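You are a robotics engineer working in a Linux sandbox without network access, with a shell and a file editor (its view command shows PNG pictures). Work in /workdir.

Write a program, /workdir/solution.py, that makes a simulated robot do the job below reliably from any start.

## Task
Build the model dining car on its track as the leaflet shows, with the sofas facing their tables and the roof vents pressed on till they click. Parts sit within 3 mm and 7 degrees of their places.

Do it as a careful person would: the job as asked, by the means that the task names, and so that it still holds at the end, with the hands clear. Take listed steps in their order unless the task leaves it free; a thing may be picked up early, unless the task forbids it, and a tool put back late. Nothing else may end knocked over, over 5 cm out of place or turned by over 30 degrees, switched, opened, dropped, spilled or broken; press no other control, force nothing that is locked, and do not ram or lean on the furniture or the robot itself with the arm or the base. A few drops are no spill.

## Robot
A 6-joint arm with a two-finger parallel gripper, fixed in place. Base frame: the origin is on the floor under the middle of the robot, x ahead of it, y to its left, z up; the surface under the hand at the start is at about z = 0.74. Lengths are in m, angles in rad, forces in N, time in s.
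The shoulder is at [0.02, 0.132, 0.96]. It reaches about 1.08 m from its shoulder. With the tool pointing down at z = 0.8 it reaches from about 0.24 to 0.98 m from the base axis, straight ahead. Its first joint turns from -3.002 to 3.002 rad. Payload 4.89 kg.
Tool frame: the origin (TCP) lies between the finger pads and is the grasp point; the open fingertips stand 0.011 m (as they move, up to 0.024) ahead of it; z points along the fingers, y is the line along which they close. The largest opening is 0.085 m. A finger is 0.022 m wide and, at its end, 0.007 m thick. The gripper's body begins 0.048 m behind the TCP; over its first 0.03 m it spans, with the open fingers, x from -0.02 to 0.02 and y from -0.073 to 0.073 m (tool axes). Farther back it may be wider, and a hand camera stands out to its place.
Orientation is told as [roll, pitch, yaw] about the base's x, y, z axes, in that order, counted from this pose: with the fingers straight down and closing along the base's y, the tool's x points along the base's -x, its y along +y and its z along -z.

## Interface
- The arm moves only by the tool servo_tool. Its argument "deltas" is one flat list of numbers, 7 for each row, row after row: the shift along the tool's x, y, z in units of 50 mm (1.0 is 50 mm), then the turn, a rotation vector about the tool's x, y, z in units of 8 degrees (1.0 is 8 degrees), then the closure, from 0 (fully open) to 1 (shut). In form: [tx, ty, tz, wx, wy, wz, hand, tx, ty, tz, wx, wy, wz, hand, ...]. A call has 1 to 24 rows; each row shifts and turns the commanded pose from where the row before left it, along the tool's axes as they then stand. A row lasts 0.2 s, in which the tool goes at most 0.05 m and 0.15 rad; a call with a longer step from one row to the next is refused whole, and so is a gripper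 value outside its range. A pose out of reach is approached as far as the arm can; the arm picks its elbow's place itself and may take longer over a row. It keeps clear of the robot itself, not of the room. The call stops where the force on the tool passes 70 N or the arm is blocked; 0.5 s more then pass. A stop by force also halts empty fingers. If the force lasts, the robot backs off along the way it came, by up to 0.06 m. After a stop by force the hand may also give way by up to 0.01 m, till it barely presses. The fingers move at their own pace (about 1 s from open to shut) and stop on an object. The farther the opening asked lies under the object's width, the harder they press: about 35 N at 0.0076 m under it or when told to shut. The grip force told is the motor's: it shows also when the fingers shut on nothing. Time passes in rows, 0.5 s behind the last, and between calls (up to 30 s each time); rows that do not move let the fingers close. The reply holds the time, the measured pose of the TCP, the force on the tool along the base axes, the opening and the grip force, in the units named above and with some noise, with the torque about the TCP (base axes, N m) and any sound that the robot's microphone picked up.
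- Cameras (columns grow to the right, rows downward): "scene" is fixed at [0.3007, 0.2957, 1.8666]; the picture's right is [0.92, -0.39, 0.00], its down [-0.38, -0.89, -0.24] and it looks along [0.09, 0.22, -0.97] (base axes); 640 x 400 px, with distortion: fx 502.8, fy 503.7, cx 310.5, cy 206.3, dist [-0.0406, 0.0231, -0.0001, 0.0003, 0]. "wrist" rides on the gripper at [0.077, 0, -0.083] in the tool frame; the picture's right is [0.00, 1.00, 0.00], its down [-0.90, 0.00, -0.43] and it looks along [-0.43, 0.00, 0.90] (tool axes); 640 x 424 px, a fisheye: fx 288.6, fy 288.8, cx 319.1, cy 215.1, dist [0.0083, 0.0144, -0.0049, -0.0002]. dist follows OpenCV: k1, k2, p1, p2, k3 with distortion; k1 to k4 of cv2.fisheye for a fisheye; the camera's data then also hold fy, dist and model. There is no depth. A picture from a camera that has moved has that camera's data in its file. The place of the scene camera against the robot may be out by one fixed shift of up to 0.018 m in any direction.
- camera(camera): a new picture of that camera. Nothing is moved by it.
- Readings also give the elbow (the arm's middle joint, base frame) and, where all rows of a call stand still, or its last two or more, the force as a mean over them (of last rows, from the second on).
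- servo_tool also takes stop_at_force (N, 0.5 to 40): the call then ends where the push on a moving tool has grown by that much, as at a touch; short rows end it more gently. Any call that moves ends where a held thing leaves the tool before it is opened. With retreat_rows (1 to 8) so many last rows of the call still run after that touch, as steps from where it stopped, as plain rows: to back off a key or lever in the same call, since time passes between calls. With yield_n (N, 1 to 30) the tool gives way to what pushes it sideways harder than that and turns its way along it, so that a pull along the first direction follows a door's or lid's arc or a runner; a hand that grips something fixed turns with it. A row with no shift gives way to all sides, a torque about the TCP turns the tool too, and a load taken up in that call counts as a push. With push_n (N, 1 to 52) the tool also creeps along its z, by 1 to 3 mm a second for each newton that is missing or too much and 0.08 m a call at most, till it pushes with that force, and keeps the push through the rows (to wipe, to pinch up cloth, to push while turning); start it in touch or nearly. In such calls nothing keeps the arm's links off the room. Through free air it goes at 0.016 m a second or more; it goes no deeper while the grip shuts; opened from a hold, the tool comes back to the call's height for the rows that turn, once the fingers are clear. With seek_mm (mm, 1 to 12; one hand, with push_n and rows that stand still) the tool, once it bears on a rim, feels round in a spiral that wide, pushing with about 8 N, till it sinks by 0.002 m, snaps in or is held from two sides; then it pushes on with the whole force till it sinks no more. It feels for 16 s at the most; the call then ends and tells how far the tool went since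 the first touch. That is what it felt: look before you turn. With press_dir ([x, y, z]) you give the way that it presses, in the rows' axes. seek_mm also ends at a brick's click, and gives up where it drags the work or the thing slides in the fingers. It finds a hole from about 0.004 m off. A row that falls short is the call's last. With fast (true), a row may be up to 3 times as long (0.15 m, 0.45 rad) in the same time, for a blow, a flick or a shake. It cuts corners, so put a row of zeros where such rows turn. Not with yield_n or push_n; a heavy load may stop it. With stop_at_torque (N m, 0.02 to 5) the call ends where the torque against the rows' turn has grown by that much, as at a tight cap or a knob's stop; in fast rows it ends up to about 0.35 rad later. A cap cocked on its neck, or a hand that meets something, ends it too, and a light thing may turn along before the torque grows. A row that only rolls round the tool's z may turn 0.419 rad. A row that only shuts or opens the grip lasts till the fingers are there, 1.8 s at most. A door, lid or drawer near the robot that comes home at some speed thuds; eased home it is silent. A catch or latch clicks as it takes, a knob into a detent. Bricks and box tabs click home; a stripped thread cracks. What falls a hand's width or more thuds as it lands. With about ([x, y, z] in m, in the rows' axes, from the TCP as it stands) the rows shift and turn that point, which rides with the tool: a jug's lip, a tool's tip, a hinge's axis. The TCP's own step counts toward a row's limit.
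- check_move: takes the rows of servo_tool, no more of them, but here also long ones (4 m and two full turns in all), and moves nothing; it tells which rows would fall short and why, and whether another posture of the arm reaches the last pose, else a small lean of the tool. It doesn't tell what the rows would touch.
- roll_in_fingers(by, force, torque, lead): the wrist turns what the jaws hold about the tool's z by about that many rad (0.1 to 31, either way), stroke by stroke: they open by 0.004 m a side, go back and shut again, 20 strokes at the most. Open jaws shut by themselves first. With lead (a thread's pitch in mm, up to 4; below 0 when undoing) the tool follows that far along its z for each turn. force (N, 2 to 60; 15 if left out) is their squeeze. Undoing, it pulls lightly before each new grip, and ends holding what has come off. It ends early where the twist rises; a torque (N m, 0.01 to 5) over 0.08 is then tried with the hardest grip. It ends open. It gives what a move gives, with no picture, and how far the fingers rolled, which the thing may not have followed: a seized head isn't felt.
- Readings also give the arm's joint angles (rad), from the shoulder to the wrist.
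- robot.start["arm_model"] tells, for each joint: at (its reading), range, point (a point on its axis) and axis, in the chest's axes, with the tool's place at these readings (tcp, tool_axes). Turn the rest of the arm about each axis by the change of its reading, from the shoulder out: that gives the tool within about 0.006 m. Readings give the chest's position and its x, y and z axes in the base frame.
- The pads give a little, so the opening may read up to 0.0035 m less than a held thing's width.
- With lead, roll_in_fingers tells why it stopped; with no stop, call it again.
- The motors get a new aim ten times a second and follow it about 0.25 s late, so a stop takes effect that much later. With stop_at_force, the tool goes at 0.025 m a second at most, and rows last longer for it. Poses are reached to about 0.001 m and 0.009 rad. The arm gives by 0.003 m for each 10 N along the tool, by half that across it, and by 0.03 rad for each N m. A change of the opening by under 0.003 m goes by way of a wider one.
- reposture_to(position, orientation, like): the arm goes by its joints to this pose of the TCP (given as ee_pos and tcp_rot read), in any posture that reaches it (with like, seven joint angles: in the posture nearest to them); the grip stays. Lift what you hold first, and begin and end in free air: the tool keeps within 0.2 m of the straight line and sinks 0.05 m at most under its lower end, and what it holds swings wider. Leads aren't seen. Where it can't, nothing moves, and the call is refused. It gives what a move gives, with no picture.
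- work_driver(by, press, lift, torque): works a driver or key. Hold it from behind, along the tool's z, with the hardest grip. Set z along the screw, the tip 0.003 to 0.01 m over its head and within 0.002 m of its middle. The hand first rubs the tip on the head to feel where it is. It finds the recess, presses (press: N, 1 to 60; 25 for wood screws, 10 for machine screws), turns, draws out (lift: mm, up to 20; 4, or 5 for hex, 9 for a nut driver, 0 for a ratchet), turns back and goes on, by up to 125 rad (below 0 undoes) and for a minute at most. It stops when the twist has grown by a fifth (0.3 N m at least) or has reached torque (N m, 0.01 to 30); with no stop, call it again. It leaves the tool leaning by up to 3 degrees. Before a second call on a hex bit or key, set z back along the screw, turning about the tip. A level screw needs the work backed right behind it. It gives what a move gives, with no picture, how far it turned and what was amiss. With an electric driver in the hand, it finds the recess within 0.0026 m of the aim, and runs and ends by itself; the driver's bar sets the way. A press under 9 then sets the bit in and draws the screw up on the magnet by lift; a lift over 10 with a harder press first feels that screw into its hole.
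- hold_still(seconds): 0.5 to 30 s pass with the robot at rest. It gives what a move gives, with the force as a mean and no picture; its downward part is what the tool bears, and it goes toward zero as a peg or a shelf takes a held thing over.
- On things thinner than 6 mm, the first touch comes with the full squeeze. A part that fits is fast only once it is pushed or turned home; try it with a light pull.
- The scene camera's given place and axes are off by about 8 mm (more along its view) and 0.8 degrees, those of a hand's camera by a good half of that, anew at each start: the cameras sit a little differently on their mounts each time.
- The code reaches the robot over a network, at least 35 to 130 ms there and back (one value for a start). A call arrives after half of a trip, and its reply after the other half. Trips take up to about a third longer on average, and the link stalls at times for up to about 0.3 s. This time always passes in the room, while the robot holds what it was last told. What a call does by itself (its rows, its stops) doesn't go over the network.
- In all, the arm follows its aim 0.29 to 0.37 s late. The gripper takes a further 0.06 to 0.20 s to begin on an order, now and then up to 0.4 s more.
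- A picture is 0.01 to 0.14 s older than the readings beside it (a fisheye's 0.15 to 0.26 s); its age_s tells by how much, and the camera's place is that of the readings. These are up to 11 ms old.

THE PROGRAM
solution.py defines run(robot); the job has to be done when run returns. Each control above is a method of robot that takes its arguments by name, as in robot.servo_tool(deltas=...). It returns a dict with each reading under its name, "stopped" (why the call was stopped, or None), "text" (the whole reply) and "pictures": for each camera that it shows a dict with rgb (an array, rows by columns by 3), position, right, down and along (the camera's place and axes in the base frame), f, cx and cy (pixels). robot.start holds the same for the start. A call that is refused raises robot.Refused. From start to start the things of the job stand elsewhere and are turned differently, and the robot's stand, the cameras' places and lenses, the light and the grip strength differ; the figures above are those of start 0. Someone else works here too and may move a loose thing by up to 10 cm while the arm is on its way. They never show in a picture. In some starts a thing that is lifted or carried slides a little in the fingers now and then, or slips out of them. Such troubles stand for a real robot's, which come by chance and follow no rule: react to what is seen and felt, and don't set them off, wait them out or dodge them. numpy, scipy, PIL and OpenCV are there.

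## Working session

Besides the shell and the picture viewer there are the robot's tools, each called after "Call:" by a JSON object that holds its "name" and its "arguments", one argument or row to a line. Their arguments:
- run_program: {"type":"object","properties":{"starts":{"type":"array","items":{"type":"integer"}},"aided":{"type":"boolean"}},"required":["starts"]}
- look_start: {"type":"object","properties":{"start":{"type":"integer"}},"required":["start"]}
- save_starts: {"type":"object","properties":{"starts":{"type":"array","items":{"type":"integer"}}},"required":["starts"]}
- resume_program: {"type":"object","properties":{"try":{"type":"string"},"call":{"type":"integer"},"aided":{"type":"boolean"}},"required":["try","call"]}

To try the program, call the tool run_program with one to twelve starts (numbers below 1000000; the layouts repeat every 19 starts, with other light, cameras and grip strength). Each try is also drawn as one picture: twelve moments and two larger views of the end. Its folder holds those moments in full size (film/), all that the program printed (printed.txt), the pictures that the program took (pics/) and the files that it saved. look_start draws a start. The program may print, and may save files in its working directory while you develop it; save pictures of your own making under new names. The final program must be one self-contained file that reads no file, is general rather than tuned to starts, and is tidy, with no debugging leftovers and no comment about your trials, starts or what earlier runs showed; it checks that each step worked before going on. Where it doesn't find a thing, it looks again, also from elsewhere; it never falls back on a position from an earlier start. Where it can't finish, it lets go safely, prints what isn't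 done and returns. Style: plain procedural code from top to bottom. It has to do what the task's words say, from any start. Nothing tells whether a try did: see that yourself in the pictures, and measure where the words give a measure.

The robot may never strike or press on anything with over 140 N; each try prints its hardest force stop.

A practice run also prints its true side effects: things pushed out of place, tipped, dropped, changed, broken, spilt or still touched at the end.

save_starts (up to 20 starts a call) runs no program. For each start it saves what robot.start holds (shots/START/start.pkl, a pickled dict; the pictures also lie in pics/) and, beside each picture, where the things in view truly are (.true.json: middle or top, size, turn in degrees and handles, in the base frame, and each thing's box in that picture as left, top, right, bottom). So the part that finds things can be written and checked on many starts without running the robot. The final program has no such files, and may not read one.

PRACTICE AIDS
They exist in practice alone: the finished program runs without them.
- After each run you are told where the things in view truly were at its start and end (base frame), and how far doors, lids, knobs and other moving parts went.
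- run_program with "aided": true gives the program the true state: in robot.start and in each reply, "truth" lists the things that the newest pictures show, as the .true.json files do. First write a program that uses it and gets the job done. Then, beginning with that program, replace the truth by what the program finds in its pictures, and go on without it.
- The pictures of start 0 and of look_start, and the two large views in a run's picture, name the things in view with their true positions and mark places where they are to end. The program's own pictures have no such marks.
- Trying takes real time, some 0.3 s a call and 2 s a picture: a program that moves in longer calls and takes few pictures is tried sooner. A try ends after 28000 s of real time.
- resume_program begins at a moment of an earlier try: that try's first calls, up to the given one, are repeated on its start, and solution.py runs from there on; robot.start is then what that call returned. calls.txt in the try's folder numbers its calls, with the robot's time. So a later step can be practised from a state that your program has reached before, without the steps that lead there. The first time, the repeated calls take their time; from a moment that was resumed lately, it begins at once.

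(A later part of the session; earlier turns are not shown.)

```bash
cd /workdir; wc -l dev/src/*; cat runs/012_start0/log.txt | head -150
```

```text
  194 dev/src/a_shapes.py
  250 dev/src/b_vision.py
  143 dev/src/c_motion.py
  178 dev/src/d_survey.py
  230 dev/src/e_build.py
   18 dev/src/y_main.py
   82 dev/src/z_debug.py
 1095 total
[30 55s] p010 [ 399.  400. 1046. -135.] 6.8s +floor(405,365,146|1.89) +rack(322,775,-45|1.49) +roof(563,548,136|1.69) +bogie(856,301,110|1.60) +bogie(189,695,7|1.51) +counter(65,660,31|1.72) +table(251,534,142|1.70) +sofa(623,254,169|1.93) +sofa(286,580,-34|1.93) +sofa(658,316,-21|1.83) +sofa(309,634,55|1.79) +end(703,210,-5|1.83) +end(598,152,-102|1.72) +vent(675,536,-6|1.66) +vent(831,238,-0|1.65)
[33 66s] p011 [ 566.  565. 1045. -135.] 2.4s +table(379,847,22|1.80)
[37 74s] p012 [ 174.  710. 1045. -104.] 2.7s +roof(565,540,135|1.31) -roof(559,545,136|1.69)
[42 86s] p013 [ 710.  174. 1045. -167.] 2.2s
[46 95s] p014 [ 336.  726. 1045. -115.] 2.0s
[50 104s] p015 [ 726.  335. 1046. -155.] 1.9s
[53 112s] p016 [ 485.  399. 1046.  -66.] 2.5s
[56 118s] p017 [ 601.  527. 1045.  -64.] 2.3s
[60 126s] p018 [ 259.  712. 1046.  -35.] 2.0s
[64 135s] p019 [ 782.  171. 1045.  -93.] 1.7s
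[68 144s] p020 [ 391.  699. 1046.  -45.] 2.1s
[72 153s] p021 [ 737.  310. 1045.  -83.] 2.8s
[75 162s] p022 [ 315.  400. 1045.  157.] 2.2s
[79 170s] p023 [ 507.  591. 1045.  155.] 1.4s
[83 177s] p024 [  88.  711. 1046. -172.] 2.3s
[87 187s] p025 [ 626.  173. 1046.  121.] 1.6s
[91 196s] p026 [ 274.  751. 1045.  176.] 2.3s
[95 205s] p027 [ 712.  364. 1045.  133.] 1.3s
[95 205s] fix [ 0.47  0.1  -6.84 -3.65 -7.31  4.38] [0.31 0.28 0.  ] [ 76.64  -0.03 -83.11] table 740.68 real 283
    bogie [855.48 301.8  740.68 109.05] 1.60 False
    bogie [188.46 694.84 740.68   6.83] 1.51 False
    counter [ 64.51 660.07 740.68  32.03] 1.72 False
    end [701.95 210.26 740.68  -4.9 ] 1.83 False
    end [ 597.15  152.19  740.68 -101.77] 1.72 False
    floor [404.41 365.34 740.68 145.51] 1.89 False
    rack [322.17 774.72 740.68 -45.2 ] 1.49 False
    roof [558.75 544.54 740.68 135.92] 1.31 False
    sofa [621.28 254.73 740.68 167.26] 1.93 False
    sofa [285.68 580.02 740.68 -32.92] 1.93 False
    sofa [657.   316.85 740.68 -21.89] 1.83 False
    sofa [309.03 634.1  740.68  55.98] 1.79 False
    table [250.61 533.81 740.68 142.75] 1.70 False
    table [378.24 846.27 740.68  21.43] 1.80 False
    track [470.45 470.56 740.68 -45.05] 1.49 True
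    vent [673.47 538.86 740.68  -5.6 ] 1.66 False
    vent [830.3  239.69 740.68  -0.17] 1.65 False
    wall [304.43 757.11 746.68 -45.2 ] 1.49 False
    wall [339.91 792.34 746.68 -45.2 ] 1.49 False
[95 205s] ===== bogie (112, 0, 21, 0)
[99 214s] p028 [ 857.  302.  868. -161.] 1.5s
[101 214s] plan (array([856.06, 301.91, 740.68, 109.08]), -71) truth [856, 302, 755] yaw -71.0 tilt 0 foot 740
[105 224s] pick False gap 57.3 F [-0.04 -0.17  0.11] 
[109 231s] p030 [ 856.  301.  868. -161.] 1.4s
[111 231s] plan (array([855.94, 301.78, 740.68, 108.97]), -71) truth [856, 302, 755] yaw -71.0 tilt 0 foot 740
[120 251s] pick True gap 46.1 F [0.07 0.03 0.1 ] [-0.    0.    0.17  0.   -2.    0.  ]
[121 251s]    ref p032 (array([-0.  ,  0.3 ,  0.  ,  0.02,  0.11,  0.11]), np.float64(0.68)) (array([-0.25,  0.26,  0.29, -0.05, -0.02, -0.47]), np.float64(0.77))
[124 261s] in hand p033 True [ 0.1   0.24  0.01 -0.07  0.39  0.59] free [-0.04  0.28  0.29  1.14 -0.51  1.33] 0.84 gap 46.1 F [-0.16 -0.1  -0.57] M [0.03, 0.01, 0.02]
[124 261s] car p033
[131 271s] align 6 [-0.04  0.27 -0.22 -0.07 -1.39 -0.86]
[132 273s]      [-0.18 -0.22  4.59 -2.07 -1.39 -0.87] F [ 1.2   0.07 -1.2 ] M [-0.01 -0.02 -0.  ] stop
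[133 275s]      [-0.25  0.06  4.88 -0.07 -1.39 -0.86] F [ 0.46  0.05 -0.39] M [-0.01  0.02 -0.03] 
[134 277s]      [-0.25 -0.37 -0.02 -0.07 -1.39 -0.86] F [ 0.5  -0.07 -0.5 ] M [ 0.    0.   -0.02] stop
[134 277s] lower -> -0.02
[137 281s] car p034 bogie [-0.47 -0.15 -1.79]
[137 281s] CHECK p034 bogie vs seat [-0.53 -0.17 -2.51] q 0.75 [549.08 391.55 761.68 -45.2 ] truth [549, 391, 776] yaw 135.0 tilt 0 foot 761 real 382
[137 281s] ===== bogie (-112, 0, 21, 0)
[142 289s] p035 [ 189.  695.  869. -105.] 1.2s
[144 289s] plan (array([188.47, 695.15, 740.68,   6.98]), 7) truth [188, 695, 755] yaw 7.0 tilt 0 foot 740
[147 297s] pick False gap 57.4 F [ 0.06 -0.16 -0.45] 
[151 303s] p037 [ 188.  694.  868. -105.] 1.2s
[153 303s] plan (array([188.31, 695.  , 740.68,   7.07]), 7) truth [188, 695, 755] yaw 7.0 tilt 0 foot 740
[156 311s] pick False gap 57.2 F [ 0.13  0.41 -0.39] 
[160 317s] p039 [ 187.  695.  868. -105.] 1.1s
[162 317s] plan (array([188.24, 695.13, 740.68,   7.06]), 7) truth [188, 695, 755] yaw 7.0 tilt 0 foot 740
[165 326s] pick False gap 57.6 F [ 0.38  0.57 -0.42] 
[169 332s] p041 [ 188.  695.  869. -105.] 1.1s
[171 332s] plan (array([188.55, 695.09, 740.68,   7.  ]), 7) truth [188, 695, 755] yaw 7.0 tilt 0 foot 740
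[174 340s] pick False gap 57.5 F [-0.06  0.05 -0.21] 
[178 347s] p043 [ 188.  696.  868. -105.] 0.7s
[180 347s] plan (array([188.53, 695.02, 740.68,   7.01]), 7) truth [188, 695, 755] yaw 7.0 tilt 0 foot 740
[183 354s] pick False gap 57.1 F [ 0.23  0.37 -0.09] 
[187 360s] p045 [ 188.  696.  869. -105.] 0.7s
[189 360s] plan (array([188.25, 695.  , 740.68,   7.07]), 7) truth [188, 695, 755] yaw 7.0 tilt 0 foot 740
[192 368s] pick False gap 57.1 F [-0.28  0.14  0.14] 
[192 368s] fix [ 0.47  0.1  -6.84 -3.65 -7.31  4.38] [0.31 0.28 0.  ] [ 76.64  -0.03 -83.11] table 740.68 real 498
    bogie [549.13 391.52 761.68 -45.16] 1.83 True
    bogie [188.25 695.   740.68   7.07] 1.75 False
    counter [ 64.61 660.05 740.68  31.31] 1.72 False
    end [701.95 210.26 740.68  -4.9 ] 1.83 False
    end [ 597.15  152.19  740.68 -101.77] 1.72 False
    floor [404.41 365.34 740.68 145.51] 1.89 False
    rack [322.17 774.72 740.68 -45.2 ] 1.49 False
    roof [558.75 544.54 740.68 135.92] 1.31 False
    sofa [621.28 254.73 740.68 167.26] 1.93 False
    sofa [285.45 580.28 740.68 -33.1 ] 1.93 False
    sofa [657.   316.85 740.68 -21.89] 1.83 False
    sofa [308.77 634.08 740.68  55.61] 1.79 False
    table [250.35 534.08 740.68 142.22] 1.70 False
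    table [378.24 846.27 740.68  21.43] 1.80 False
    track [470.45 470.56 740.68 -45.05] 1.49 True
    vent [830.16 239.23 740.68   0.14] 1.65 False
    vent [673.47 538.86 740.68  -5.6 ] 1.66 False
    wall [304.43 757.11 746.68 -45.2 ] 1.49 False
    wall [339.91 792.34 746.68 -45.2 ] 1.49 False
```

```bash
cd /workdir; cat dev/src/a_shapes.py dev/src/b_vision.py
```

```text
"""Build the model dining car on its track, part by part, as the leaflet shows.

Lengths are in millimetres and poses are 4 x 4 matrices in the base frame. The dict
`cell` holds the robot, its last reading and the things found on the table. Parts are
found by colour and outline in the hand camera's pictures, then measured by fitting the
edges of their shapes.
"""
import cv2
import numpy as np
from scipy.spatial import ConvexHull
from scipy.spatial.transform import Rotation


# ---------------------------------------------------------------- poses

def rigid(shift=(0, 0, 0), turn=(0, 0, 0)):
    pose = np.eye(4)
    pose[:3, :3] = Rotation.from_rotvec(turn).as_matrix()
    pose[:3, 3] = shift
    return pose


def at(x=0.0, y=0.0, z=0.0, yaw=0.0):
    return rigid((x, y, z), (0, 0, yaw))


def apply(pose, points):
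    return np.asarray(points, float) @ pose[:3, :3].T + pose[:3, 3]


def inverse(pose):
    return np.linalg.inv(pose)


def turn_of(pose):
    return Rotation.from_matrix(pose[:3, :3]).as_rotvec()


def heading(vector):
    return np.arctan2(vector[1], vector[0])


def wrap(angle):
    return (angle + np.pi) % (2 * np.pi) - np.pi


def tool_pose(position, yaw, tilt=0.0):
    """The tool with its camera facing along yaw and its fingers tilted that way."""
    return at(*position, yaw) @ rigid(turn=(0, np.pi - tilt, 0))


def yaw_and_tilt(tool):
    return heading(tool[:3, 1]) - np.pi / 2, np.arctan2(-tool[2, 0], -tool[2, 2])


# ---------------------------------------------------------------- shapes

def solid(colour, corners):
    """A convex solid: its corners, faces and edges with the normals on both sides."""
    corners = np.array(corners, float)
    hull = ConvexHull(corners)
    normals = hull.equations[:, :3]
    edges = np.array([(face[k - 1], face[k - 2], i, j)
                      for i, face in enumerate(hull.simplices)
                      for k, j in enumerate(hull.neighbors[i])
                      if j > i and normals[i] @ normals[j] < 0.9999])
    return dict(colour=colour, corners=corners, triangles=corners[hull.simplices],
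                planes=np.unique(hull.equations.round(6), axis=0),
                ends=corners[edges[:, :2]], normals=normals[edges[:, 2:]])


def block(colour, length, width, bottom, top, x=0.0, y=0.0, bevel=0.0):
    half = np.array([length, width, top - bottom]) / 2
    signs = np.array([(i, j, k) for i in (-1, 1) for j in (-1, 1) for k in (-1, 1)])
    corners = np.vstack([signs * (half - bevel * (1 - axis)) for axis in np.eye(3)])
    return solid(colour, np.unique(corners, axis=0) + (x, y, (top + bottom) / 2))


def turned(colour, profile, x=0.0):
    angles = np.arange(20) * np.pi / 10
    return solid(colour, [(x + r * np.cos(a), r * np.sin(a), z) for r, z in profile for a in angles])


def sheet(height):
    """The leaflet up to this height; it leans back by 30 degrees."""
    return solid(WHITE, [(210 * s, y + 0.577 * z, z) for s in BOTH for y in (0, 4) for z in (0, height)])


def surface_points(solids, spacing):
    points = []
    for a, b, c in np.vstack([part['triangles'] for part in solids]):
        n = int(max(np.linalg.norm(b - a), np.linalg.norm(c - a)) / spacing * 1.5) + 1
        u, v = np.mgrid[:n + 1, :n + 1].reshape(2, -1, 1) / n
        points.append((a + u * (b - a) + v * (c - a))[(u + v)[:, 0] < 1.001])
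    points = np.vstack(points)
    return points[np.unique((points // spacing), axis=0, return_index=True)[1]]


def shape(main, others, solids, outline=None):
    """A thing that stands on z = 0: its main and other colours, its solids, and those it is found by."""
    corners = np.vstack([part['corners'] for part in solids])
    radius = np.hypot(corners[:, 0], corners[:, 1]).max()
    return dict(main=main, colours=main + others, solids=solids, outline=outline or solids,
                corners=corners, radius=radius, height=corners[:, 2].max(),
                cloud=np.vstack([corners, surface_points(solids, 3 + radius / 50)]))


HIDDEN, GREEN, DARK, GREY, WHITE, TAN, BROWN, BLUE, PURPLE, BRASS, RED = range(11)
BOTH = (1, -1)
PIN_X, ROD_X, SLOT_X, SLOT_Y, RACK_Y = 112, 137.5, 5.7, 23.55, 25
RACK = block(TAN, 279.7, 83.9, 0, 19.4)

SHAPES = dict(
    track=shape([BROWN], [TAN, BRASS, GREY, WHITE], [
        block(BROWN, 349.6, 89.3, 0, 17.2, bevel=2.3),
        *(block(TAN, 7.8, 57.8, 16, 17.8, x=18 * i) for i in range(-9, 10)),
        *(block(GREY, 339.5, 3.2, 17.5, 20.9, y=17.5 * s) for s in BOTH),
        *(block(BRASS, 19.6, 11.8, 15, 32.9, x=PIN_X * s, bevel=1.2) for s in BOTH)]),
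    bogie=shape([DARK], [GREY, BRASS], [
        block(DARK, 65.7, 45.8, 19.7, 21.8),
        block(DARK, 65.5, 28.6, 4.4, 21),
        *(block(DARK, 59.5, 2, 8.1, 21, y=21.5 * s) for s in BOTH),
        turned(BRASS, [(3.9, 21), (3.9, 28.5), (2.3, 30.2)])]),
    floor=shape([TAN], [BROWN, BRASS], [
        block(TAN, 299.6, 57.7, 0, 9.8),
        *(block(BROWN, 4.8, 17.7, 8, 14.9, x=x, bevel=1) for x in (-98, -72, -46, 0, 46, 72, 98)),
        *(block(BROWN, 5.8, 33.7, 8, 15.1, x=ROD_X * s, bevel=1) for s in BOTH),
        *(block(DARK, 9.4, 9.4, 9, 9.82, x=PIN_X * s) for s in BOTH),
        *(turned(BRASS, [(2.9, 9), (2.9, 81.2), (1.7, 83)], x=ROD_X * s) for s in BOTH)]),
    counter=shape([RED], [BRASS, BROWN], [
        block(RED, 21.6, 35.7, 0, 23.9, bevel=0.55),
        turned(BRASS, [(5.9, 23), (5.9, 34.9), (2.5, 38.5)])]),
    table=shape([WHITE], [GREY], [
        block(WHITE, 23.7, 35.7, 19.3, 21.3, bevel=0.7),
        block(WHITE, 11.7, 33.6, 0, 20)]),
    sofa=shape([BLUE], [], [
        block(BLUE, 17.9, 35.8, 0, 13.1, bevel=0.7),
        block(BLUE, 5.5, 35.4, 10, 28.8, x=-5.95, bevel=1)]),
    end=shape([PURPLE], [DARK, GREY], [
        block(PURPLE, 18.1, 57.8, 0, 49.9, x=-3.35),
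        block(PURPLE, 24.8, 41.9, 0, 49.9),
        *(block(PURPLE, 24.8, 2.8, 0, 49.9, y=27.5 * s) for s in BOTH),
        block(DARK, 7, 7, 49, 49.92),
        block(DARK, 5, 24.4, 2.4, 44, x=-14)]),
    wall=shape([PURPLE], [], [
        block(PURPLE, 261.6, 4.15, 42.5, 49.6, bevel=0.55),
        block(PURPLE, 261.6, 4.15, 0, 20, bevel=0.55),
        *(block(PURPLE, 25.6, 4.15, 0, 49.6, x=118 * s, bevel=0.55) for s in BOTH),
        *(block(PURPLE, 21, 4.15, 0, 49.6, x=28.5 * s, bevel=0.55) for s in BOTH)]),
    roof=shape([WHITE], [], [
        solid(WHITE, [(152.9 * i, y * j, z) for i in BOTH for j in BOTH
                      for y, z in ((28.75, 0), (28.75, 8.1), (22.5, 12.4), (10.5, 14.75))]),
        *(turned(DARK, [(3.9, 14), (3.9, 14.77)], x=ROD_X * s) for s in BOTH)]),
    vent=shape([BRASS], [TAN], [turned(BRASS, [(8.55, 0), (8.55, 10.65), (3.9, 14.9)])]),
    rack=shape([TAN, BROWN, PURPLE], [RED], [RACK],
               outline=[RACK, *(block(PURPLE, 262, 4, 6, 56, y=RACK_Y * s) for s in BOTH)]),
    leaflet=shape([WHITE], [GREY, TAN, BROWN], [sheet(257), block(WHITE, 420, 150, 0, 4, y=75)],
                  outline=[sheet(60)]),
)


def finger_reach(gap):
    """How far the fingertips stand ahead of the TCP at this opening."""
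    return np.sqrt(57.15 ** 2 - (gap / 2 - 5.5) ** 2) - 32.85


def hand_solids(gap):
    """Fingers, links, body, camera and wrist in the tool frame."""
    inner, tip = gap / 2, finger_reach(gap)
    pad = [(11, inner, tip), (11, inner + 7.5, tip), (11, inner, tip - 38), (11, inner + 10, tip - 38)]
    knuckle = [(9, inner + 12, tip - 10), (14, inner + 1, tip - 38), (14, inner + 31, tip - 46),
               (14, inner + 31, tip - 56), (14, inner + 1, tip - 56)]
    links = [(20, inner + 2, tip - 39), (20, inner + 14, tip - 39), (14, inner + 31, tip - 50),
             (14, 64 + inner / 6, -60), (14, 64 + inner / 6, -90), (20, 5, -90), (20, 5, -70)]
    return [*(solid(DARK, [(x * i, y * s, z) for x, y, z in outline for i in BOTH])
              for outline in (pad, knuckle, links) for s in BOTH),
            block(DARK, 76, 90, -150, -63), block(DARK, 60, 50, -125, -74, x=68),
            block(DARK, 100, 100, -300, -150)]


def cast(solids, eye, rays):
    """For each ray, the first hit as a multiple of its length, with the colour and normal there."""
    depth, colour, normal = np.full(len(rays), np.inf), np.full(len(rays), HIDDEN), np.zeros_like(rays)
    for part in solids:
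        planes = part['planes']
        slope = rays @ planes[:, :3].T
        crossing = -(planes[:, :3] @ eye + planes[:, 3]) / np.where(slope == 0, 1e-12, slope)
        entering = np.where(slope < 0, crossing, -np.inf)
        enter, leave = entering.max(1), np.where(slope < 0, np.inf, crossing).min(1)
        hit = (enter > 0) & (enter < leave) & (enter < depth)
        depth[hit], colour[hit], normal[hit] = enter[hit], part['colour'], planes[entering[hit].argmax(1), :3]
    return depth, colour, normal


# ---------------------------------------------------------------- pictures

# Colour, then log(red / green), log(blue / green) and log(brightness), all against the table's.
PALETTE = np.array([
    (GREEN, 0.0, 0.0, 0.0), (GREEN, 0.03, 0.0, -0.7),
    (DARK, 0.23, 0.29, -0.5), (DARK, 0.2, 0.22, -1.0), (DARK, 0.1, 0.06, -1.6),
    (GREY, 0.23, 0.24, 0.05), (WHITE, 0.25, 0.19, 0.6),
    (TAN, 0.45, -0.05, 0.25), (TAN, 0.46, -0.13, -0.15),
    (BROWN, 0.48, 0.07, -0.45), (BROWN, 0.4, 0.16, -0.15), (BROWN, 0.45, -0.25, -1.1),
    (BLUE, -0.05, 0.63, -0.4), (BLUE, -0.24, 0.55, -1.0), (BLUE, 0.03, 0.5, 0.0),
    (PURPLE, 0.72, 0.78, -0.7), (PURPLE, 0.45, 0.54, 0.0), (PURPLE, 0.56, 0.57, -1.3),
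    (BRASS, 0.45, -0.5, 0.2), (BRASS, 0.42, -0.85, -0.6),
    (RED, 1.25, 0.1, -0.6), (RED, 0.85, 0.12, -0.1)])


def colour_labels(cell, image):
    logs = np.log(cv2.GaussianBlur(image, (0, 0), 0.7) + 4)
    tones = np.dstack([logs[..., 0] - logs[..., 1], logs[..., 2] - logs[..., 1], logs.mean(2)])
    greenish = (tones[..., 0] < -0.08) & (tones[..., 1] < -0.2) & (image[..., 1] > 55)
    if greenish.mean() > 0.03:
        cell['table tone'] = np.median(tones[greenish], axis=0)
    tones = (tones - cell['table tone']) * (1, 1, 0.3)
    samples = PALETTE[:, 1:] * (1, 1, 0.3)
    nearest = ((samples ** 2).sum(1) - 2 * tones @ samples.T).argmin(2)
    return PALETTE[nearest, 0].astype(np.uint8)


def given_pose(shot):
    pose = at(*np.array(shot['position']) * 1000)
    pose[:3, :3] = Rotation.from_matrix(np.array([shot['right'], shot['down'], shot['along']]).T).as_matrix()
    return pose


def prepare_picture(cell, shot):
    """A hand camera's picture with its colour labels; what the hand covers is HIDDEN."""
    image, given = shot['rgb'].astype(np.float32), given_pose(shot)
    picture = dict(image=image, given=given, tool=given @ inverse(cell['mount']), hand=hand_solids(cell['gap'])[:7],
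                   focal=np.array([shot['f'], shot['fy']]), centre=np.array([shot['cx'], shot['cy']]),
                   dist=shot['dist'], labels=colour_labels(cell, image))
    rows, columns = np.indices(image.shape[:2])
    hidden = (np.hypot(columns - shot['cx'], rows - shot['cy']) > 1.08 * shot['f']).astype(np.uint8)
    for part in picture['hand']:
        outline = np.linspace(part['ends'][:, 0], part['ends'][:, 1], 6).reshape(-1, 3)
        pixels = project(cell, picture, apply(picture['tool'], outline))
        cv2.fillConvexPoly(hidden, cv2.convexHull(pixels.astype(np.int32)), 1)
    picture['labels'][cv2.dilate(hidden, np.ones((5, 5))) > 0] = HIDDEN
    return picture


def camera_pose(cell, picture):
    return picture['given'] @ cell['camera fix']


def fisheye(picture, points):
    off_axis = np.hypot(points[:, 0], points[:, 1]) + 1e-9
    angle = np.arctan2(off_axis, points[:, 2])
    bent = angle * np.polyval([*picture['dist'][3::-1], 1], np.minimum(angle, 1.5) ** 2)
    return points[:, :2] * (bent / off_axis)[:, None] * picture['focal'] + picture['centre']


def project(cell, picture, points):
    return fisheye(picture, apply(inverse(camera_pose(cell, picture)), points))


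def plan_view(cell, picture, low, high, z, step):
    """The picture's labels on the level plane at z, between two corners."""
    x, y = np.meshgrid(np.arange(low[0], high[0], step), np.arange(low[1], high[1], step))
    pixels = project(cell, picture, np.c_[x.ravel(), y.ravel(), np.full(x.size, z)])
    return cv2.remap(picture['labels'], pixels.reshape(*x.shape, 2).astype(np.float32), None,
                     cv2.INTER_NEAREST, borderValue=HIDDEN)


# ---------------------------------------------------------------- finding things by their outlines

def match_outline(cell, picture, kind, poses, reach):
    """Slide each pose level by up to reach till its outline covers the part's colours best.

    Returns (overlap, share of table around it, pose) for each pose, the best first.
    """
    model = SHAPES[kind]
    eye = camera_pose(cell, picture)[:3, 3]
    z = apply(poses[0], model['corners'])[:, 2].min() + 10
    step = 0.5 + model['radius'] / 80
    outlines = []
    for pose in poses:
        rays = [apply(pose, part['corners']) - eye for part in model['outline']]
        outlines.append([eye[:2] + ray[:, :2] * (z - eye[2]) / np.minimum(ray[:, 2:], -30) for ray in rays])
    extent = np.vstack([points for outline in outlines for points in outline])
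    low, high = extent.min(0) - 9 * step, extent.max(0) + 9 * step
    if (high - low).max() > 700 * step:
        return []
    labels = plan_view(cell, picture, low - reach, high + reach, z, step)
    own, table, seen = (layer.astype(np.float32) for layer in
                        (np.isin(labels, model['colours']), labels == GREEN, labels != HIDDEN))
    matches = []
    for pose, outline in zip(poses, outlines):
        inside = np.zeros(((high - low) / step).astype(int)[::-1], np.float32)
        for points in outline:
            cv2.fillConvexPoly(inside, cv2.convexHull(((points - low) / step * 8).astype(np.int32)), 1, shift=3)
        ring = cv2.dilate(inside, np.ones((15, 15))) - inside
        covered, area, spill = (cv2.matchTemplate(layer, mask, cv2.TM_CCORR)
                                for layer, mask in ((own, inside), (seen, inside), (own, ring)))
        overlap = covered / (area + spill + 0.25 * (inside.sum() - area) + 1)
        row, column = np.unravel_index(overlap.argmax(), overlap.shape)
        around = np.s_[row:row + ring.shape[0], column:column + ring.shape[1]]
        on_table = (table[around] * ring).sum() / ((seen[around] * ring).sum() + 1)
        matches.append((overlap[row, column], on_table, at(column * step - reach, row * step - reach) @ pose))
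    return sorted(matches, key=lambda match: -match[0])


def colour_blobs(cell, picture, kind):
    """Where on the table the picture shows about enough of the part's main colour."""
    model = SHAPES[kind]
    eye = camera_pose(cell, picture)[:3, 3]
    span = 1.7 * (eye[2] - cell['table'])
    step = span / 300
    labels = plan_view(cell, picture, eye - span, eye + span, cell['table'] + min(model['height'] / 2, 25), step)
    mask = np.isin(labels, model['main']).astype(np.uint8)
    join = int(model['radius'] / 12 / step) * 2 + 1
    mask = cv2.morphologyEx(cv2.morphologyEx(mask, cv2.MORPH_CLOSE, np.ones((join, join))),
                            cv2.MORPH_OPEN, np.ones((join + 2, join + 2)))
    _, blobs, stats, centres = cv2.connectedComponentsWithStats(mask)
    footprint = np.prod(np.ptp(model['corners'][:, :2], axis=0)) / step ** 2
    rim = cv2.dilate(blobs.astype(np.uint16), np.ones((9, 9))) * (mask == 0)
    beside_table = (np.bincount(rim[labels == GREEN], minlength=len(stats))
                    > 0.2 * np.bincount(rim[labels != HIDDEN], minlength=len(stats)))
    sized = (stats[:, 4] > 0.25 * footprint) & (stats[:, 4] < 5 * footprint)
    return eye[:2] - span + centres[1:][(sized & beside_table)[1:]] * step


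# ---------------------------------------------------------------- measuring things by their edges

def visible_edges(solids, eye):
    """Points about 2.5 pixels apart on the edges that show from eye, their directions and weights.

    The edges of the grey steel rails are left out: their glints would mislead.
    """
    ends, normals = (np.vstack([part[key] for part in solids if part['colour'] != GREY])
                     for key in ('ends', 'normals'))
    facing = np.einsum('ekj,ej->ek', normals, eye - ends[:, 0]) > 0
    sharp = (normals[:, 0] * normals[:, 1]).sum(1) < 0.5
    ends = ends[(facing[:, 0] != facing[:, 1]) | (facing.all(1) & sharp)]
    lengths = np.linalg.norm(ends[:, 1] - ends[:, 0], axis=1)
    counts = (115 * lengths / np.linalg.norm(ends.mean(1) - eye, axis=1) + 0.7).astype(int)
    edge = np.repeat(np.arange(len(ends)), counts)
    share = (np.arange(len(edge)) - (np.cumsum(counts) - counts)[edge] + 0.5) / counts[edge]
    points = ends[edge, 0] + share[:, None] * (ends[edge, 1] - ends[edge, 0])
    along = (ends[edge, 1] - ends[edge, 0]) / lengths[edge, None]
    aside = np.cross(points - eye, along) * 0.0003
    (depth_a, colour_a, normal_a), (depth_b, colour_b, normal_b) = (
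        cast(solids, eye, points - eye + aside * s) for s in BOTH)
    depth_a, depth_b = np.minimum(depth_a, 9), np.minimum(depth_b, 9)
    plain = (colour_a == colour_b) & ((normal_a * normal_b).sum(1) > 0.6) & (abs(depth_a - depth_b) < 0.02)
    shows = (np.maximum(depth_a, depth_b) > 0.995) & ~plain
    return points[shows], along[shows], np.where(colour_a == colour_b, 0.5, 1.0)[shows]


def unobstructed(cell, picture, thing, points):
    """Which points the hand and the other things leave in view."""
    eye = camera_pose(cell, picture)[:3, 3]
    clear = np.ones(len(points), bool)
    others = [(SHAPES[other['kind']]['solids'], other['pose']) for other in cell['things'] if other is not thing]
    for solids, pose in [(picture['hand'], picture['tool']), *others]:
        origin = apply(inverse(pose), eye)
        rays = apply(inverse(pose), points) - origin
        corners = np.vstack([part['corners'] for part in solids])
        with np.errstate(divide='ignore', invalid='ignore'):
            slabs = np.sort([(corners.min(0) - origin) / rays, (corners.max(0) - origin) / rays], axis=0)
        close = clear & (slabs[0].max(1) < np.minimum(slabs[1].min(1), 1))
        if close.any():
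            clear[close] = cast(solids, origin, rays[close])[0] > 0.995
    return clear


def find_edges(cell, picture, thing, pose, reach):
    """For points on the thing's edges, the edge that the picture shows within reach pixels."""
    eye = camera_pose(cell, picture)[:3, 3]
    points, along, weights = visible_edges(SHAPES[thing['kind']]['solids'], apply(inverse(pose), eye))
    pixels = project(cell, picture, apply(pose, points))
    use = ((pixels > 5) & (pixels < np.array(picture['labels'].shape[::-1]) - 6)).all(1)
    use &= np.linalg.norm((pixels - picture['centre']) / picture['focal'], axis=1) < 1.02
    use[use] = unobstructed(cell, picture, thing, apply(pose, points[use]))
    if use.sum() < 8:
        return None
    points, pixels, weights = points[use], pixels[use], weights[use]
    tangents = project(cell, picture, apply(pose, points + 0.05 * along[use])) - pixels
    tangents /= np.linalg.norm(tangents, axis=1, keepdims=True)
    normals = tangents[:, ::-1] * (-1, 1)
    offsets = np.arange(-reach - 1.5, reach + 1.6, 0.5)
    lines = pixels[:, None] + offsets[:, None] * normals[:, None]
    profile = sum(cv2.remap(picture['image'], (lines + s * tangents[:, None]).astype(np.float32), None,
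                            cv2.INTER_CUBIC) for s in (-1, 0, 1)) / 3
    slope = np.linalg.norm(profile[:, 3:] - profile[:, :-3], axis=2)
    offsets = offsets[1:-4] + 0.75
    before, here, after = slope[:, :-2], slope[:, 1:-1], slope[:, 2:]
    merit = ((here > before) & (here >= after)) * np.sqrt(here) * np.exp(-0.5 * (offsets / reach) ** 2)
    best = np.arange(len(points)), merit.argmax(1)
    found = offsets[best[1]] + 0.25 * (before - after)[best] / np.minimum((before + after - 2 * here)[best], -1e-3)
    strength = np.clip((here[best] - 4) / 20, 0, 1) * (merit[best] > 0)
    return dict(picture=picture, points=points, normals=normals, weights=weights * strength,
                targets=pixels + np.clip(found, -2 * reach, 2 * reach)[:, None] * normals)


def edge_errors(cell, edges, pose, frame):
    """Pixel errors, and how they change as the thing moves in frame and as the camera fix does."""
    picture = edges['picture']
    camera = camera_pose(cell, picture)
    seen = apply(inverse(camera) @ pose, edges['points'])
    errors, *nudged = (((fisheye(picture, seen + nudge) - edges['targets']) * edges['normals']).sum(1)
                       for nudge in np.vstack([np.zeros(3), 0.01 * np.eye(3)]))
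    gradient = (np.array(nudged) - errors).T / 0.01
    framed = gradient @ camera[:3, :3].T @ frame[:3, :3]
    levers = apply(inverse(frame) @ pose, edges['points'])
    return errors, np.hstack([framed, np.cross(levers, framed), -gradient, -np.cross(seen, gradient)])


def adjust_pose(cell, edge_sets, pose, frame, spread, moved, scale):
    """Move the pose, and with twelve spreads the camera fix too, onto the edges found."""
    stiffness = 1 / (np.array(spread) + 1e-7) ** 2
    strength = np.concatenate([edges['weights'] for edges in edge_sets])
    for _ in range(2):
        errors, slopes = map(np.concatenate, zip(*(edge_errors(cell, edges, pose, frame) for edges in edge_sets)))
        slopes, change = slopes[:, :len(spread)], np.zeros(len(spread))
        for widen in (4, 2, 1, 1, 1):
            weighted = slopes.T * strength / (1 + ((errors + slopes @ change) / (scale * widen)) ** 2)
            change = -np.linalg.solve(weighted @ slopes + np.diag(stiffness), weighted @ errors + stiffness * moved)
        pose = frame @ rigid(change[:3], change[3:6]) @ inverse(frame) @ pose
        if len(spread) > 6:
            cell['camera fix'] = cell['camera fix'] @ rigid(change[6:9], change[9:])
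        moved = moved + change
    on_edge = np.minimum(4 * strength, 1) * (abs(errors + slopes @ change) < 0.7)
    return pose, moved, on_edge.mean()


def fit_edges(cell, pictures, thing, spread, reaches=(3, 2, 1.5), frame=None):
    """The thing's pose that fits its edges best, and the share of its edges that then show.

    spread tells how far it may shift and turn along the axes of frame; these are the
    base's axes at the thing's own origin unless given.
    """
    pose, moved, quality = thing['pose'], np.zeros(len(spread)), 0.0
    frame = at(*pose[:3, 3]) if frame is None else frame
    for reach in reaches:
        edge_sets = [edges for picture in pictures if (edges := find_edges(cell, picture, thing, pose, reach))]
        if not edge_sets:
            return thing['pose'], 0.0
        pose, moved, quality = adjust_pose(cell, edge_sets, pose, frame, spread, moved, max(0.3, reach / 5))
    return pose, quality
```

```bash
cd /workdir; cat dev/src/c_motion.py dev/src/d_survey.py
```

```text
# ---------------------------------------------------------------- moving

class Unfinished(Exception):
    """The job can't go on."""


def note_reading(cell, reply):
    tool = at(*np.array(reply['ee_pos']) * 1000 + cell['reading offset'])
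    tool[:3, :3] = Rotation.from_euler('xyz', reply['tcp_rot']).as_matrix() @ np.diag([-1, 1, -1])
    cell.update(reply=reply, tool=tool, gap=reply['finger_gap'] * 1000,
                force=np.array(reply.get('mean force') or reply['wrist_force']))
    if cell['held']:
        cell['held']['pose'] = tool @ cell['held']['in hand']


def neutral_yaw(position):
    """The yaw at which the last joint stands about in the middle of its range."""
    return heading(position) - 0.2


def line(start, goal, step=40.0):
    """Poses from start to goal, turning the way that the last joint allows."""
    yaws = [neutral_yaw(pose[:3, 3]) + wrap(yaw_and_tilt(pose)[0] - neutral_yaw(pose[:3, 3]))
            for pose in (start, goal)]
    spin, shift = yaws[1] - yaws[0], goal[:3, 3] - start[:3, 3]
    rest = turn_of(inverse(at(yaw=spin) @ start) @ goal)
    count = int(max(np.linalg.norm(shift) / step, (abs(spin) + np.linalg.norm(rest)) / 0.12)) + 1
    return [at(*start[:3, 3] + share * shift, share * spin) @ rigid(turn=turn_of(start)) @ rigid(turn=share * rest)
            for share in np.arange(1, count + 1) / count]


def rows_for(cell, poses):
    steps = [inverse(before) @ after for before, after in zip([cell['tool'], *poses], poses)]
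    return [[*step[:3, 3] / 50, *turn_of(step) / np.radians(8), cell['closure']] for step in steps]


def follow(cell, poses, rest=2, **options):
    """Go through the poses and rest for some rows; False if the arm was stopped or fell short."""
    poses = poses + poses[-1:] * rest
    for first in range(0, len(poses), 24):
        leg = poses[first:first + 24]
        note_reading(cell, cell['robot'].servo_tool(deltas=np.ravel(rows_for(cell, leg)).tolist(), **options))
        lag = inverse(cell['tool']) @ leg[-1]
        if cell['reply']['stopped'] or np.linalg.norm(lag[:3, 3]) > 9 or np.linalg.norm(turn_of(lag)) > 0.028:
            return False
    return True


def move_to(cell, goal, step=40.0, **options):
    return follow(cell, line(cell['tool'], goal, step), **options)


def offset(pose, goal, span):
    """How far points up to span along the x axis are from their places: level and in height."""
    points = [(span * s, 0, 0) for s in BOTH]
    apart = apply(pose, points) - apply(goal, points)
    return np.hypot(apart[:, 0], apart[:, 1]).max(), abs(apart[:, 2]).max()


def settle(cell, goal, tolerance, span=30, tries=6):
    """Correct the tool's pose till it is at the goal."""
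    for _ in range(tries):
        level, height = offset(cell['tool'], goal, span)
        if level < tolerance and height < tolerance + span / 200:
            break
        move_to(cell, goal)


def set_opening(cell, gap):
    cell['closure'] = float(np.clip(1 - gap / 85.3, 0, 1))
    follow(cell, [cell['tool']], rest=0)


def reachable(cell, goal):
    if abs(wrap(yaw_and_tilt(goal)[0] - neutral_yaw(goal[:3, 3]))) > 2.75:
        return False
    rows = rows_for(cell, line(cell['tool'], goal)[::-8][::-1])
    return 'would fall short' not in cell['robot'].check_move(deltas=np.ravel(rows).tolist())


def obstacle_points(cell, *ignored):
    clouds = [apply(thing['pose'], SHAPES[thing['kind']]['cloud']) for thing in cell['things']
              if not any(thing is other for other in (cell['held'], *ignored))]
    return np.vstack([np.zeros((1, 3)), *clouds])


def distance_to(solids, pose, points):
    """About the least distance from the points to the solids, up to 30 mm; negative inside."""
    local, least = apply(inverse(pose), points), 30.0
    for part in solids:
        close = ((local > part['corners'].min(0) - 30) & (local < part['corners'].max(0) + 30)).all(1)
        if close.any():
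            least = min(least, (local[close] @ part['planes'][:, :3].T + part['planes'][:, 3]).max(1).min())
    return least


def clearance(cell, tool, hand, points):
    """How far the hand and what it holds would stay from the points."""
    points = points[np.hypot(*(points[:, :2] - tool[:2, 3]).T) < 260]
    room = distance_to(hand, tool, points)
    if cell['held']:
        held = cell['held']
        room = min(room, distance_to(SHAPES[held['kind']]['solids'], tool @ held['in hand'], points))
    return room


def travel(cell, goal):
    """Go up, across and down to the goal, as low as is safely clear of everything."""
    start, hand, points = cell['tool'], hand_solids(cell['gap']), obstacle_points(cell)
    lowest = cell['table'] + 85
    if cell['held']:
        held = cell['held']
        lowest = start[2, 3] + cell['table'] + 60 - apply(held['pose'], SHAPES[held['kind']]['corners'])[:, 2].min()
    for height in np.arange(max(start[2, 3], goal[2, 3], lowest), cell['table'] + 420, 12):
        rise, top = (at(z=height - pose[2, 3]) @ pose for pose in (start, goal))
        across = line(rise, top, step=15)
        if all(clearance(cell, pose, hand, points) > 12 for pose in across[::-1]):
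            way = line(start, rise) + [rise] + line(rise, top) + [top] + line(top, goal, step=25)
            if follow(cell, way):
                return settle(cell, goal, 1.5, tries=2)
            break
    raise Unfinished('the arm could not get to where it had to go')


def photograph(cell):
    return prepare_picture(cell, cell['robot'].camera(camera='wrist')['pictures']['wrist'])


def look_from(cell, views):
    """Take a picture from the first of the views that is free and in reach."""
    hand, points = hand_solids(cell['gap']), obstacle_points(cell)
    for view in views:
        if clearance(cell, view, hand, points) > 12 and reachable(cell, view):
            travel(cell, view)
            return photograph(cell)
    return None


def views_of(point, distance, yaws, tilts=(0.0, 0.35)):
    return [tool_pose(point, yaw, tilt) @ at(z=-distance - back)
            for back in (0, 50, 120) for tilt in tilts for yaw in yaws]


# ---------------------------------------------------------------- keeping track of the things

LEVEL = (3, 3, 0, 0, 0, 0.1)
NEEDED = dict(floor=1, rack=1, roof=1, leaflet=1, bogie=2, counter=1, table=2, sofa=4, end=2, vent=2)


def things_of(cell, kind, placed=False):
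    return [thing for thing in cell['things'] if thing['kind'] == kind and thing['placed'] == placed]


def forget(cell, thing):
    cell['things'] = [other for other in cell['things'] if other is not thing]


def apart(pose, other):
    return np.linalg.norm(pose[:2, 3] - other[:2, 3])


def collide(thing, other):
    points = apply(thing['pose'], SHAPES[thing['kind']]['cloud'])
    return distance_to(SHAPES[other['kind']]['solids'], other['pose'], points) < -3


def silhouette(cell, picture, thing):
    mask = np.zeros(picture['labels'].shape, np.uint8)
    for part in SHAPES[thing['kind']]['solids']:
        for triangle in part['triangles'] if len(part['triangles']) <= 44 else [part['corners']]:
            border = np.linspace(triangle, np.roll(triangle, 1, axis=0), 6).reshape(-1, 3)
            pixels = project(cell, picture, apply(thing['pose'], border))
            cv2.fillConvexPoly(mask, cv2.convexHull(pixels.round().astype(np.int32)), 1)
    return mask > 0


def colour_share(cell, picture, thing):
    """The share of the thing that is in view, and the share of that which has its colours."""
    model = SHAPES[thing['kind']]
    points = apply(thing['pose'], model['cloud'][::len(model['cloud']) // 150 + 1])
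    pixels = project(cell, picture, points)
    labels = cv2.remap(picture['labels'], pixels[None].astype(np.float32), None,
                       cv2.INTER_NEAREST, borderValue=HIDDEN)[0]
    labels = labels[(labels != HIDDEN) & unobstructed(cell, picture, thing, points)]
    return len(labels) / len(points), np.isin(labels, model['colours']).sum() / max(len(labels), 1)


def identify(cell, picture, kind, x, y):
    """The thing of this kind that stands about there, if the picture shows one."""
    radius = SHAPES[kind]['radius']
    full_turn = dict(vent=0.1, sofa=2 * np.pi, end=2 * np.pi, leaflet=2 * np.pi).get(kind, np.pi)
    poses = [at(x, y, cell['table'], yaw) for yaw in np.arange(0, full_turn, np.pi / 12)]
    matches = match_outline(cell, picture, kind, poses, radius if kind == 'leaflet' else 0.4 * radius + 4)
    options = []
    for overlap, _, pose in matches[:3]:
        if overlap > max(0.4, 0.85 * matches[0][0]):
            poses = [pose @ at(yaw=turn) for turn in np.radians([-6, -3, 0, 3, 6])]
            for overlap, on_table, pose in match_outline(cell, picture, kind, poses, 4 + radius / 6)[:1]:
                thing = dict(kind=kind, pose=pose, placed=False)
                thing['pose'], quality = fit_edges(cell, [picture], thing, LEVEL, (4, 2.5, 1.5))
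                thing['score'] = overlap + quality
                if overlap > 0.55 and on_table > 0.45 and quality > 0.3 and thing['score'] + on_table > 2.05:
                    options.append(thing)
    return max(options, key=lambda thing: thing['score'], default=None)


def detect(cell, picture, kind):
    """The things of this kind that the picture shows standing on the table, the surest first."""
    found = [identify(cell, picture, kind, x, y) for x, y in colour_blobs(cell, picture, kind)]
    return sorted(filter(None, found), key=lambda thing: -thing['score'])


def update_things(cell, picture):
    """Check the loose things that are in view, and add those that are new or were moved."""
    eye = camera_pose(cell, picture)
    unexplained, doubtful = dict(picture, labels=picture['labels'].copy()), []
    for thing in cell['things']:
        in_view, coloured = colour_share(cell, picture, thing)
        if in_view > 0.5 and not thing['placed'] and thing['kind'] not in ('leaflet', 'wall'):
            pose, quality = fit_edges(cell, [picture], thing, LEVEL, (4, 2.5, 1.5))
            if quality < 0.4 or coloured < 0.5:
                doubtful.append((thing, coloured))
                continue
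            if apart(eye, pose) < eye[2, 3] - cell['table']:
                thing['pose'] = pose
        if in_view:
            unexplained['labels'][cv2.dilate(silhouette(cell, picture, thing).astype(np.uint8), None) > 0] = HIDDEN
    for thing, _ in doubtful:
        forget(cell, thing)
    for kind, count in NEEDED.items():
        if count == 1 and any(thing['kind'] == kind for thing in cell['things']):
            continue
        for thing in detect(cell, unexplained, kind)[:count]:
            if not any(collide(thing, other) for other in cell['things']):
                cell['things'].append(thing)
    for thing, coloured in doubtful:
        replaced = any(other['kind'] == thing['kind'] and apart(other['pose'], thing['pose'])
                       < SHAPES[thing['kind']]['radius'] for other in cell['things'])
        if coloured > 0.35 and not replaced:
            cell['things'].append(thing)
    place_walls_in_rack(cell)


def place_walls_in_rack(cell):
    """The walls that have not been taken out stand in the rack's slots."""
    for wall in things_of(cell, 'wall'):
        if 'slot' in wall:
            forget(cell, wall)
    for rack in things_of(cell, 'rack'):
        if (rack['pose'][:2, 1] @ rack['pose'][:2, 3]) < 0:
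            rack['pose'] = rack['pose'] @ at(yaw=np.pi)
        cell['things'] += [dict(kind='wall', pose=rack['pose'] @ at(0, RACK_Y * side, 6), placed=False,
                                score=rack['score'], slot=side) for side in cell['full slots']]


def overview(cell, point, turn=0.0):
    """Look down from high over the point, or from as near to it as the arm gets."""
    distance = np.hypot(*point[:2])
    views = [tool_pose((*point[:2] * np.clip(distance, 400, limit) / distance, cell['table'] + 305),
                       heading(point) + turn) for limit in (800, 700)]
    return look_from(cell, views)


def find_track(cell):
    """Go over the middle of the table and look for the track; its y axis points away from the robot."""
    picture = prepare_picture(cell, cell['robot'].start['pictures']['wrist'])
    for turn in (0, 0, 1.2, -1.2, 2.2, -2.2):
        low = cell['tool'][:2, 3] - 700
        green = np.argwhere(plan_view(cell, picture, low, low + 1400, cell['table'], 10) == GREEN)
        middle = low + 10 * np.median(green, axis=0)[::-1] if len(green) > 100 else cell['tool'][:2, 3]
        picture = overview(cell, middle, turn) or picture
        for track in detect(cell, picture, 'track')[:1]:
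            if track['pose'][:2, 1] @ track['pose'][:2, 3] < 0:
                track['pose'] = track['pose'] @ at(yaw=np.pi)
            return dict(track, placed=True)
    raise Unfinished('the track was not found')


def search_table(cell, wanted):
    """Look the table over, and again from other sides, till so many of each kind are known."""
    stations = [(0, -100), (0, 170), (-380, -40), (380, -40), (-330, 230), (330, 230)]
    for turn, shift in ((0, 0), (1.3, 60), (-1.3, -60)):
        for x, y in stations:
            if all(len(things_of(cell, kind)) >= count for kind, count in wanted.items()):
                return
            if picture := overview(cell, apply(cell['track']['pose'], (x + shift, y + shift, 0)), turn):
                update_things(cell, picture)


def calibrate(cell):
    """Find how the hand camera sits on its mount, and the table's height, from views of the track."""
    track, pictures, edge_sets, tools = cell['track'], [], [], []
    middle = apply(track['pose'], (0, 0, 20))
    for turn, tilt in ((0, 0), (0, 0.3), (0, -0.5), (1.4, 0), (2.6, 0), (-1.4, 0), (-2.6, 0)):
        picture = look_from(cell, views_of(middle, 105, [neutral_yaw(middle) + turn], [tilt]))
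        poses = [track['pose'] @ at(yaw=yaw) for yaw in np.radians([-2, -1, 0, 1, 2])]
        for _, _, pose in match_outline(cell, picture, 'track', poses, 15)[:1] if picture else []:
            pose, quality = fit_edges(cell, [picture], dict(track, pose=pose),
                                      (5, 5, 8, 0.02, 0.02, 0.05), (6, 4, 3, 2, 1.5))
            if quality > 0.6:
                pictures.append(picture)
                tools.append(cell['tool'])
                edge_sets.append(find_edges(cell, picture, track, pose, 1.5))
    if len(pictures) < 4:
        raise Unfinished('the hand camera could not be calibrated on the track')
    spread = (20, 20, 20, 0, 0, 0.1, 10, 10, 10, 0.03, 0.03, 0.03)
    for scale in (10, 2, 0.5):
        track['pose'], _, _ = adjust_pose(cell, edge_sets, track['pose'], track['pose'], spread, np.zeros(12), scale)
    track['pose'], quality = fit_edges(cell, pictures, track, spread, (2, 1.5))
    if quality < 0.6:
        raise Unfinished('the views of the track do not agree')
    cell['table'] = track['pose'][2, 3]
    # The camera's given places also stand a little aside of the readings, the same way everywhere.
    gaps = np.concatenate([picture['given'][:3, 3] - tool[:3, 3] for picture, tool in zip(pictures, tools)])
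    terms = np.vstack([np.c_[tool[:3, :3], np.eye(3)[:, :2]] for tool in tools])
    solution = np.linalg.lstsq(terms, gaps, rcond=None)[0]
    turns = [(inverse(tool) @ picture['given'])[:3, :3] for picture, tool in zip(pictures, tools)]
    cell['mount'] = rigid(solution[:3], Rotation.from_matrix(turns).mean().as_rotvec())
    cell['reading offset'] = np.append(solution[3:], 0)
```

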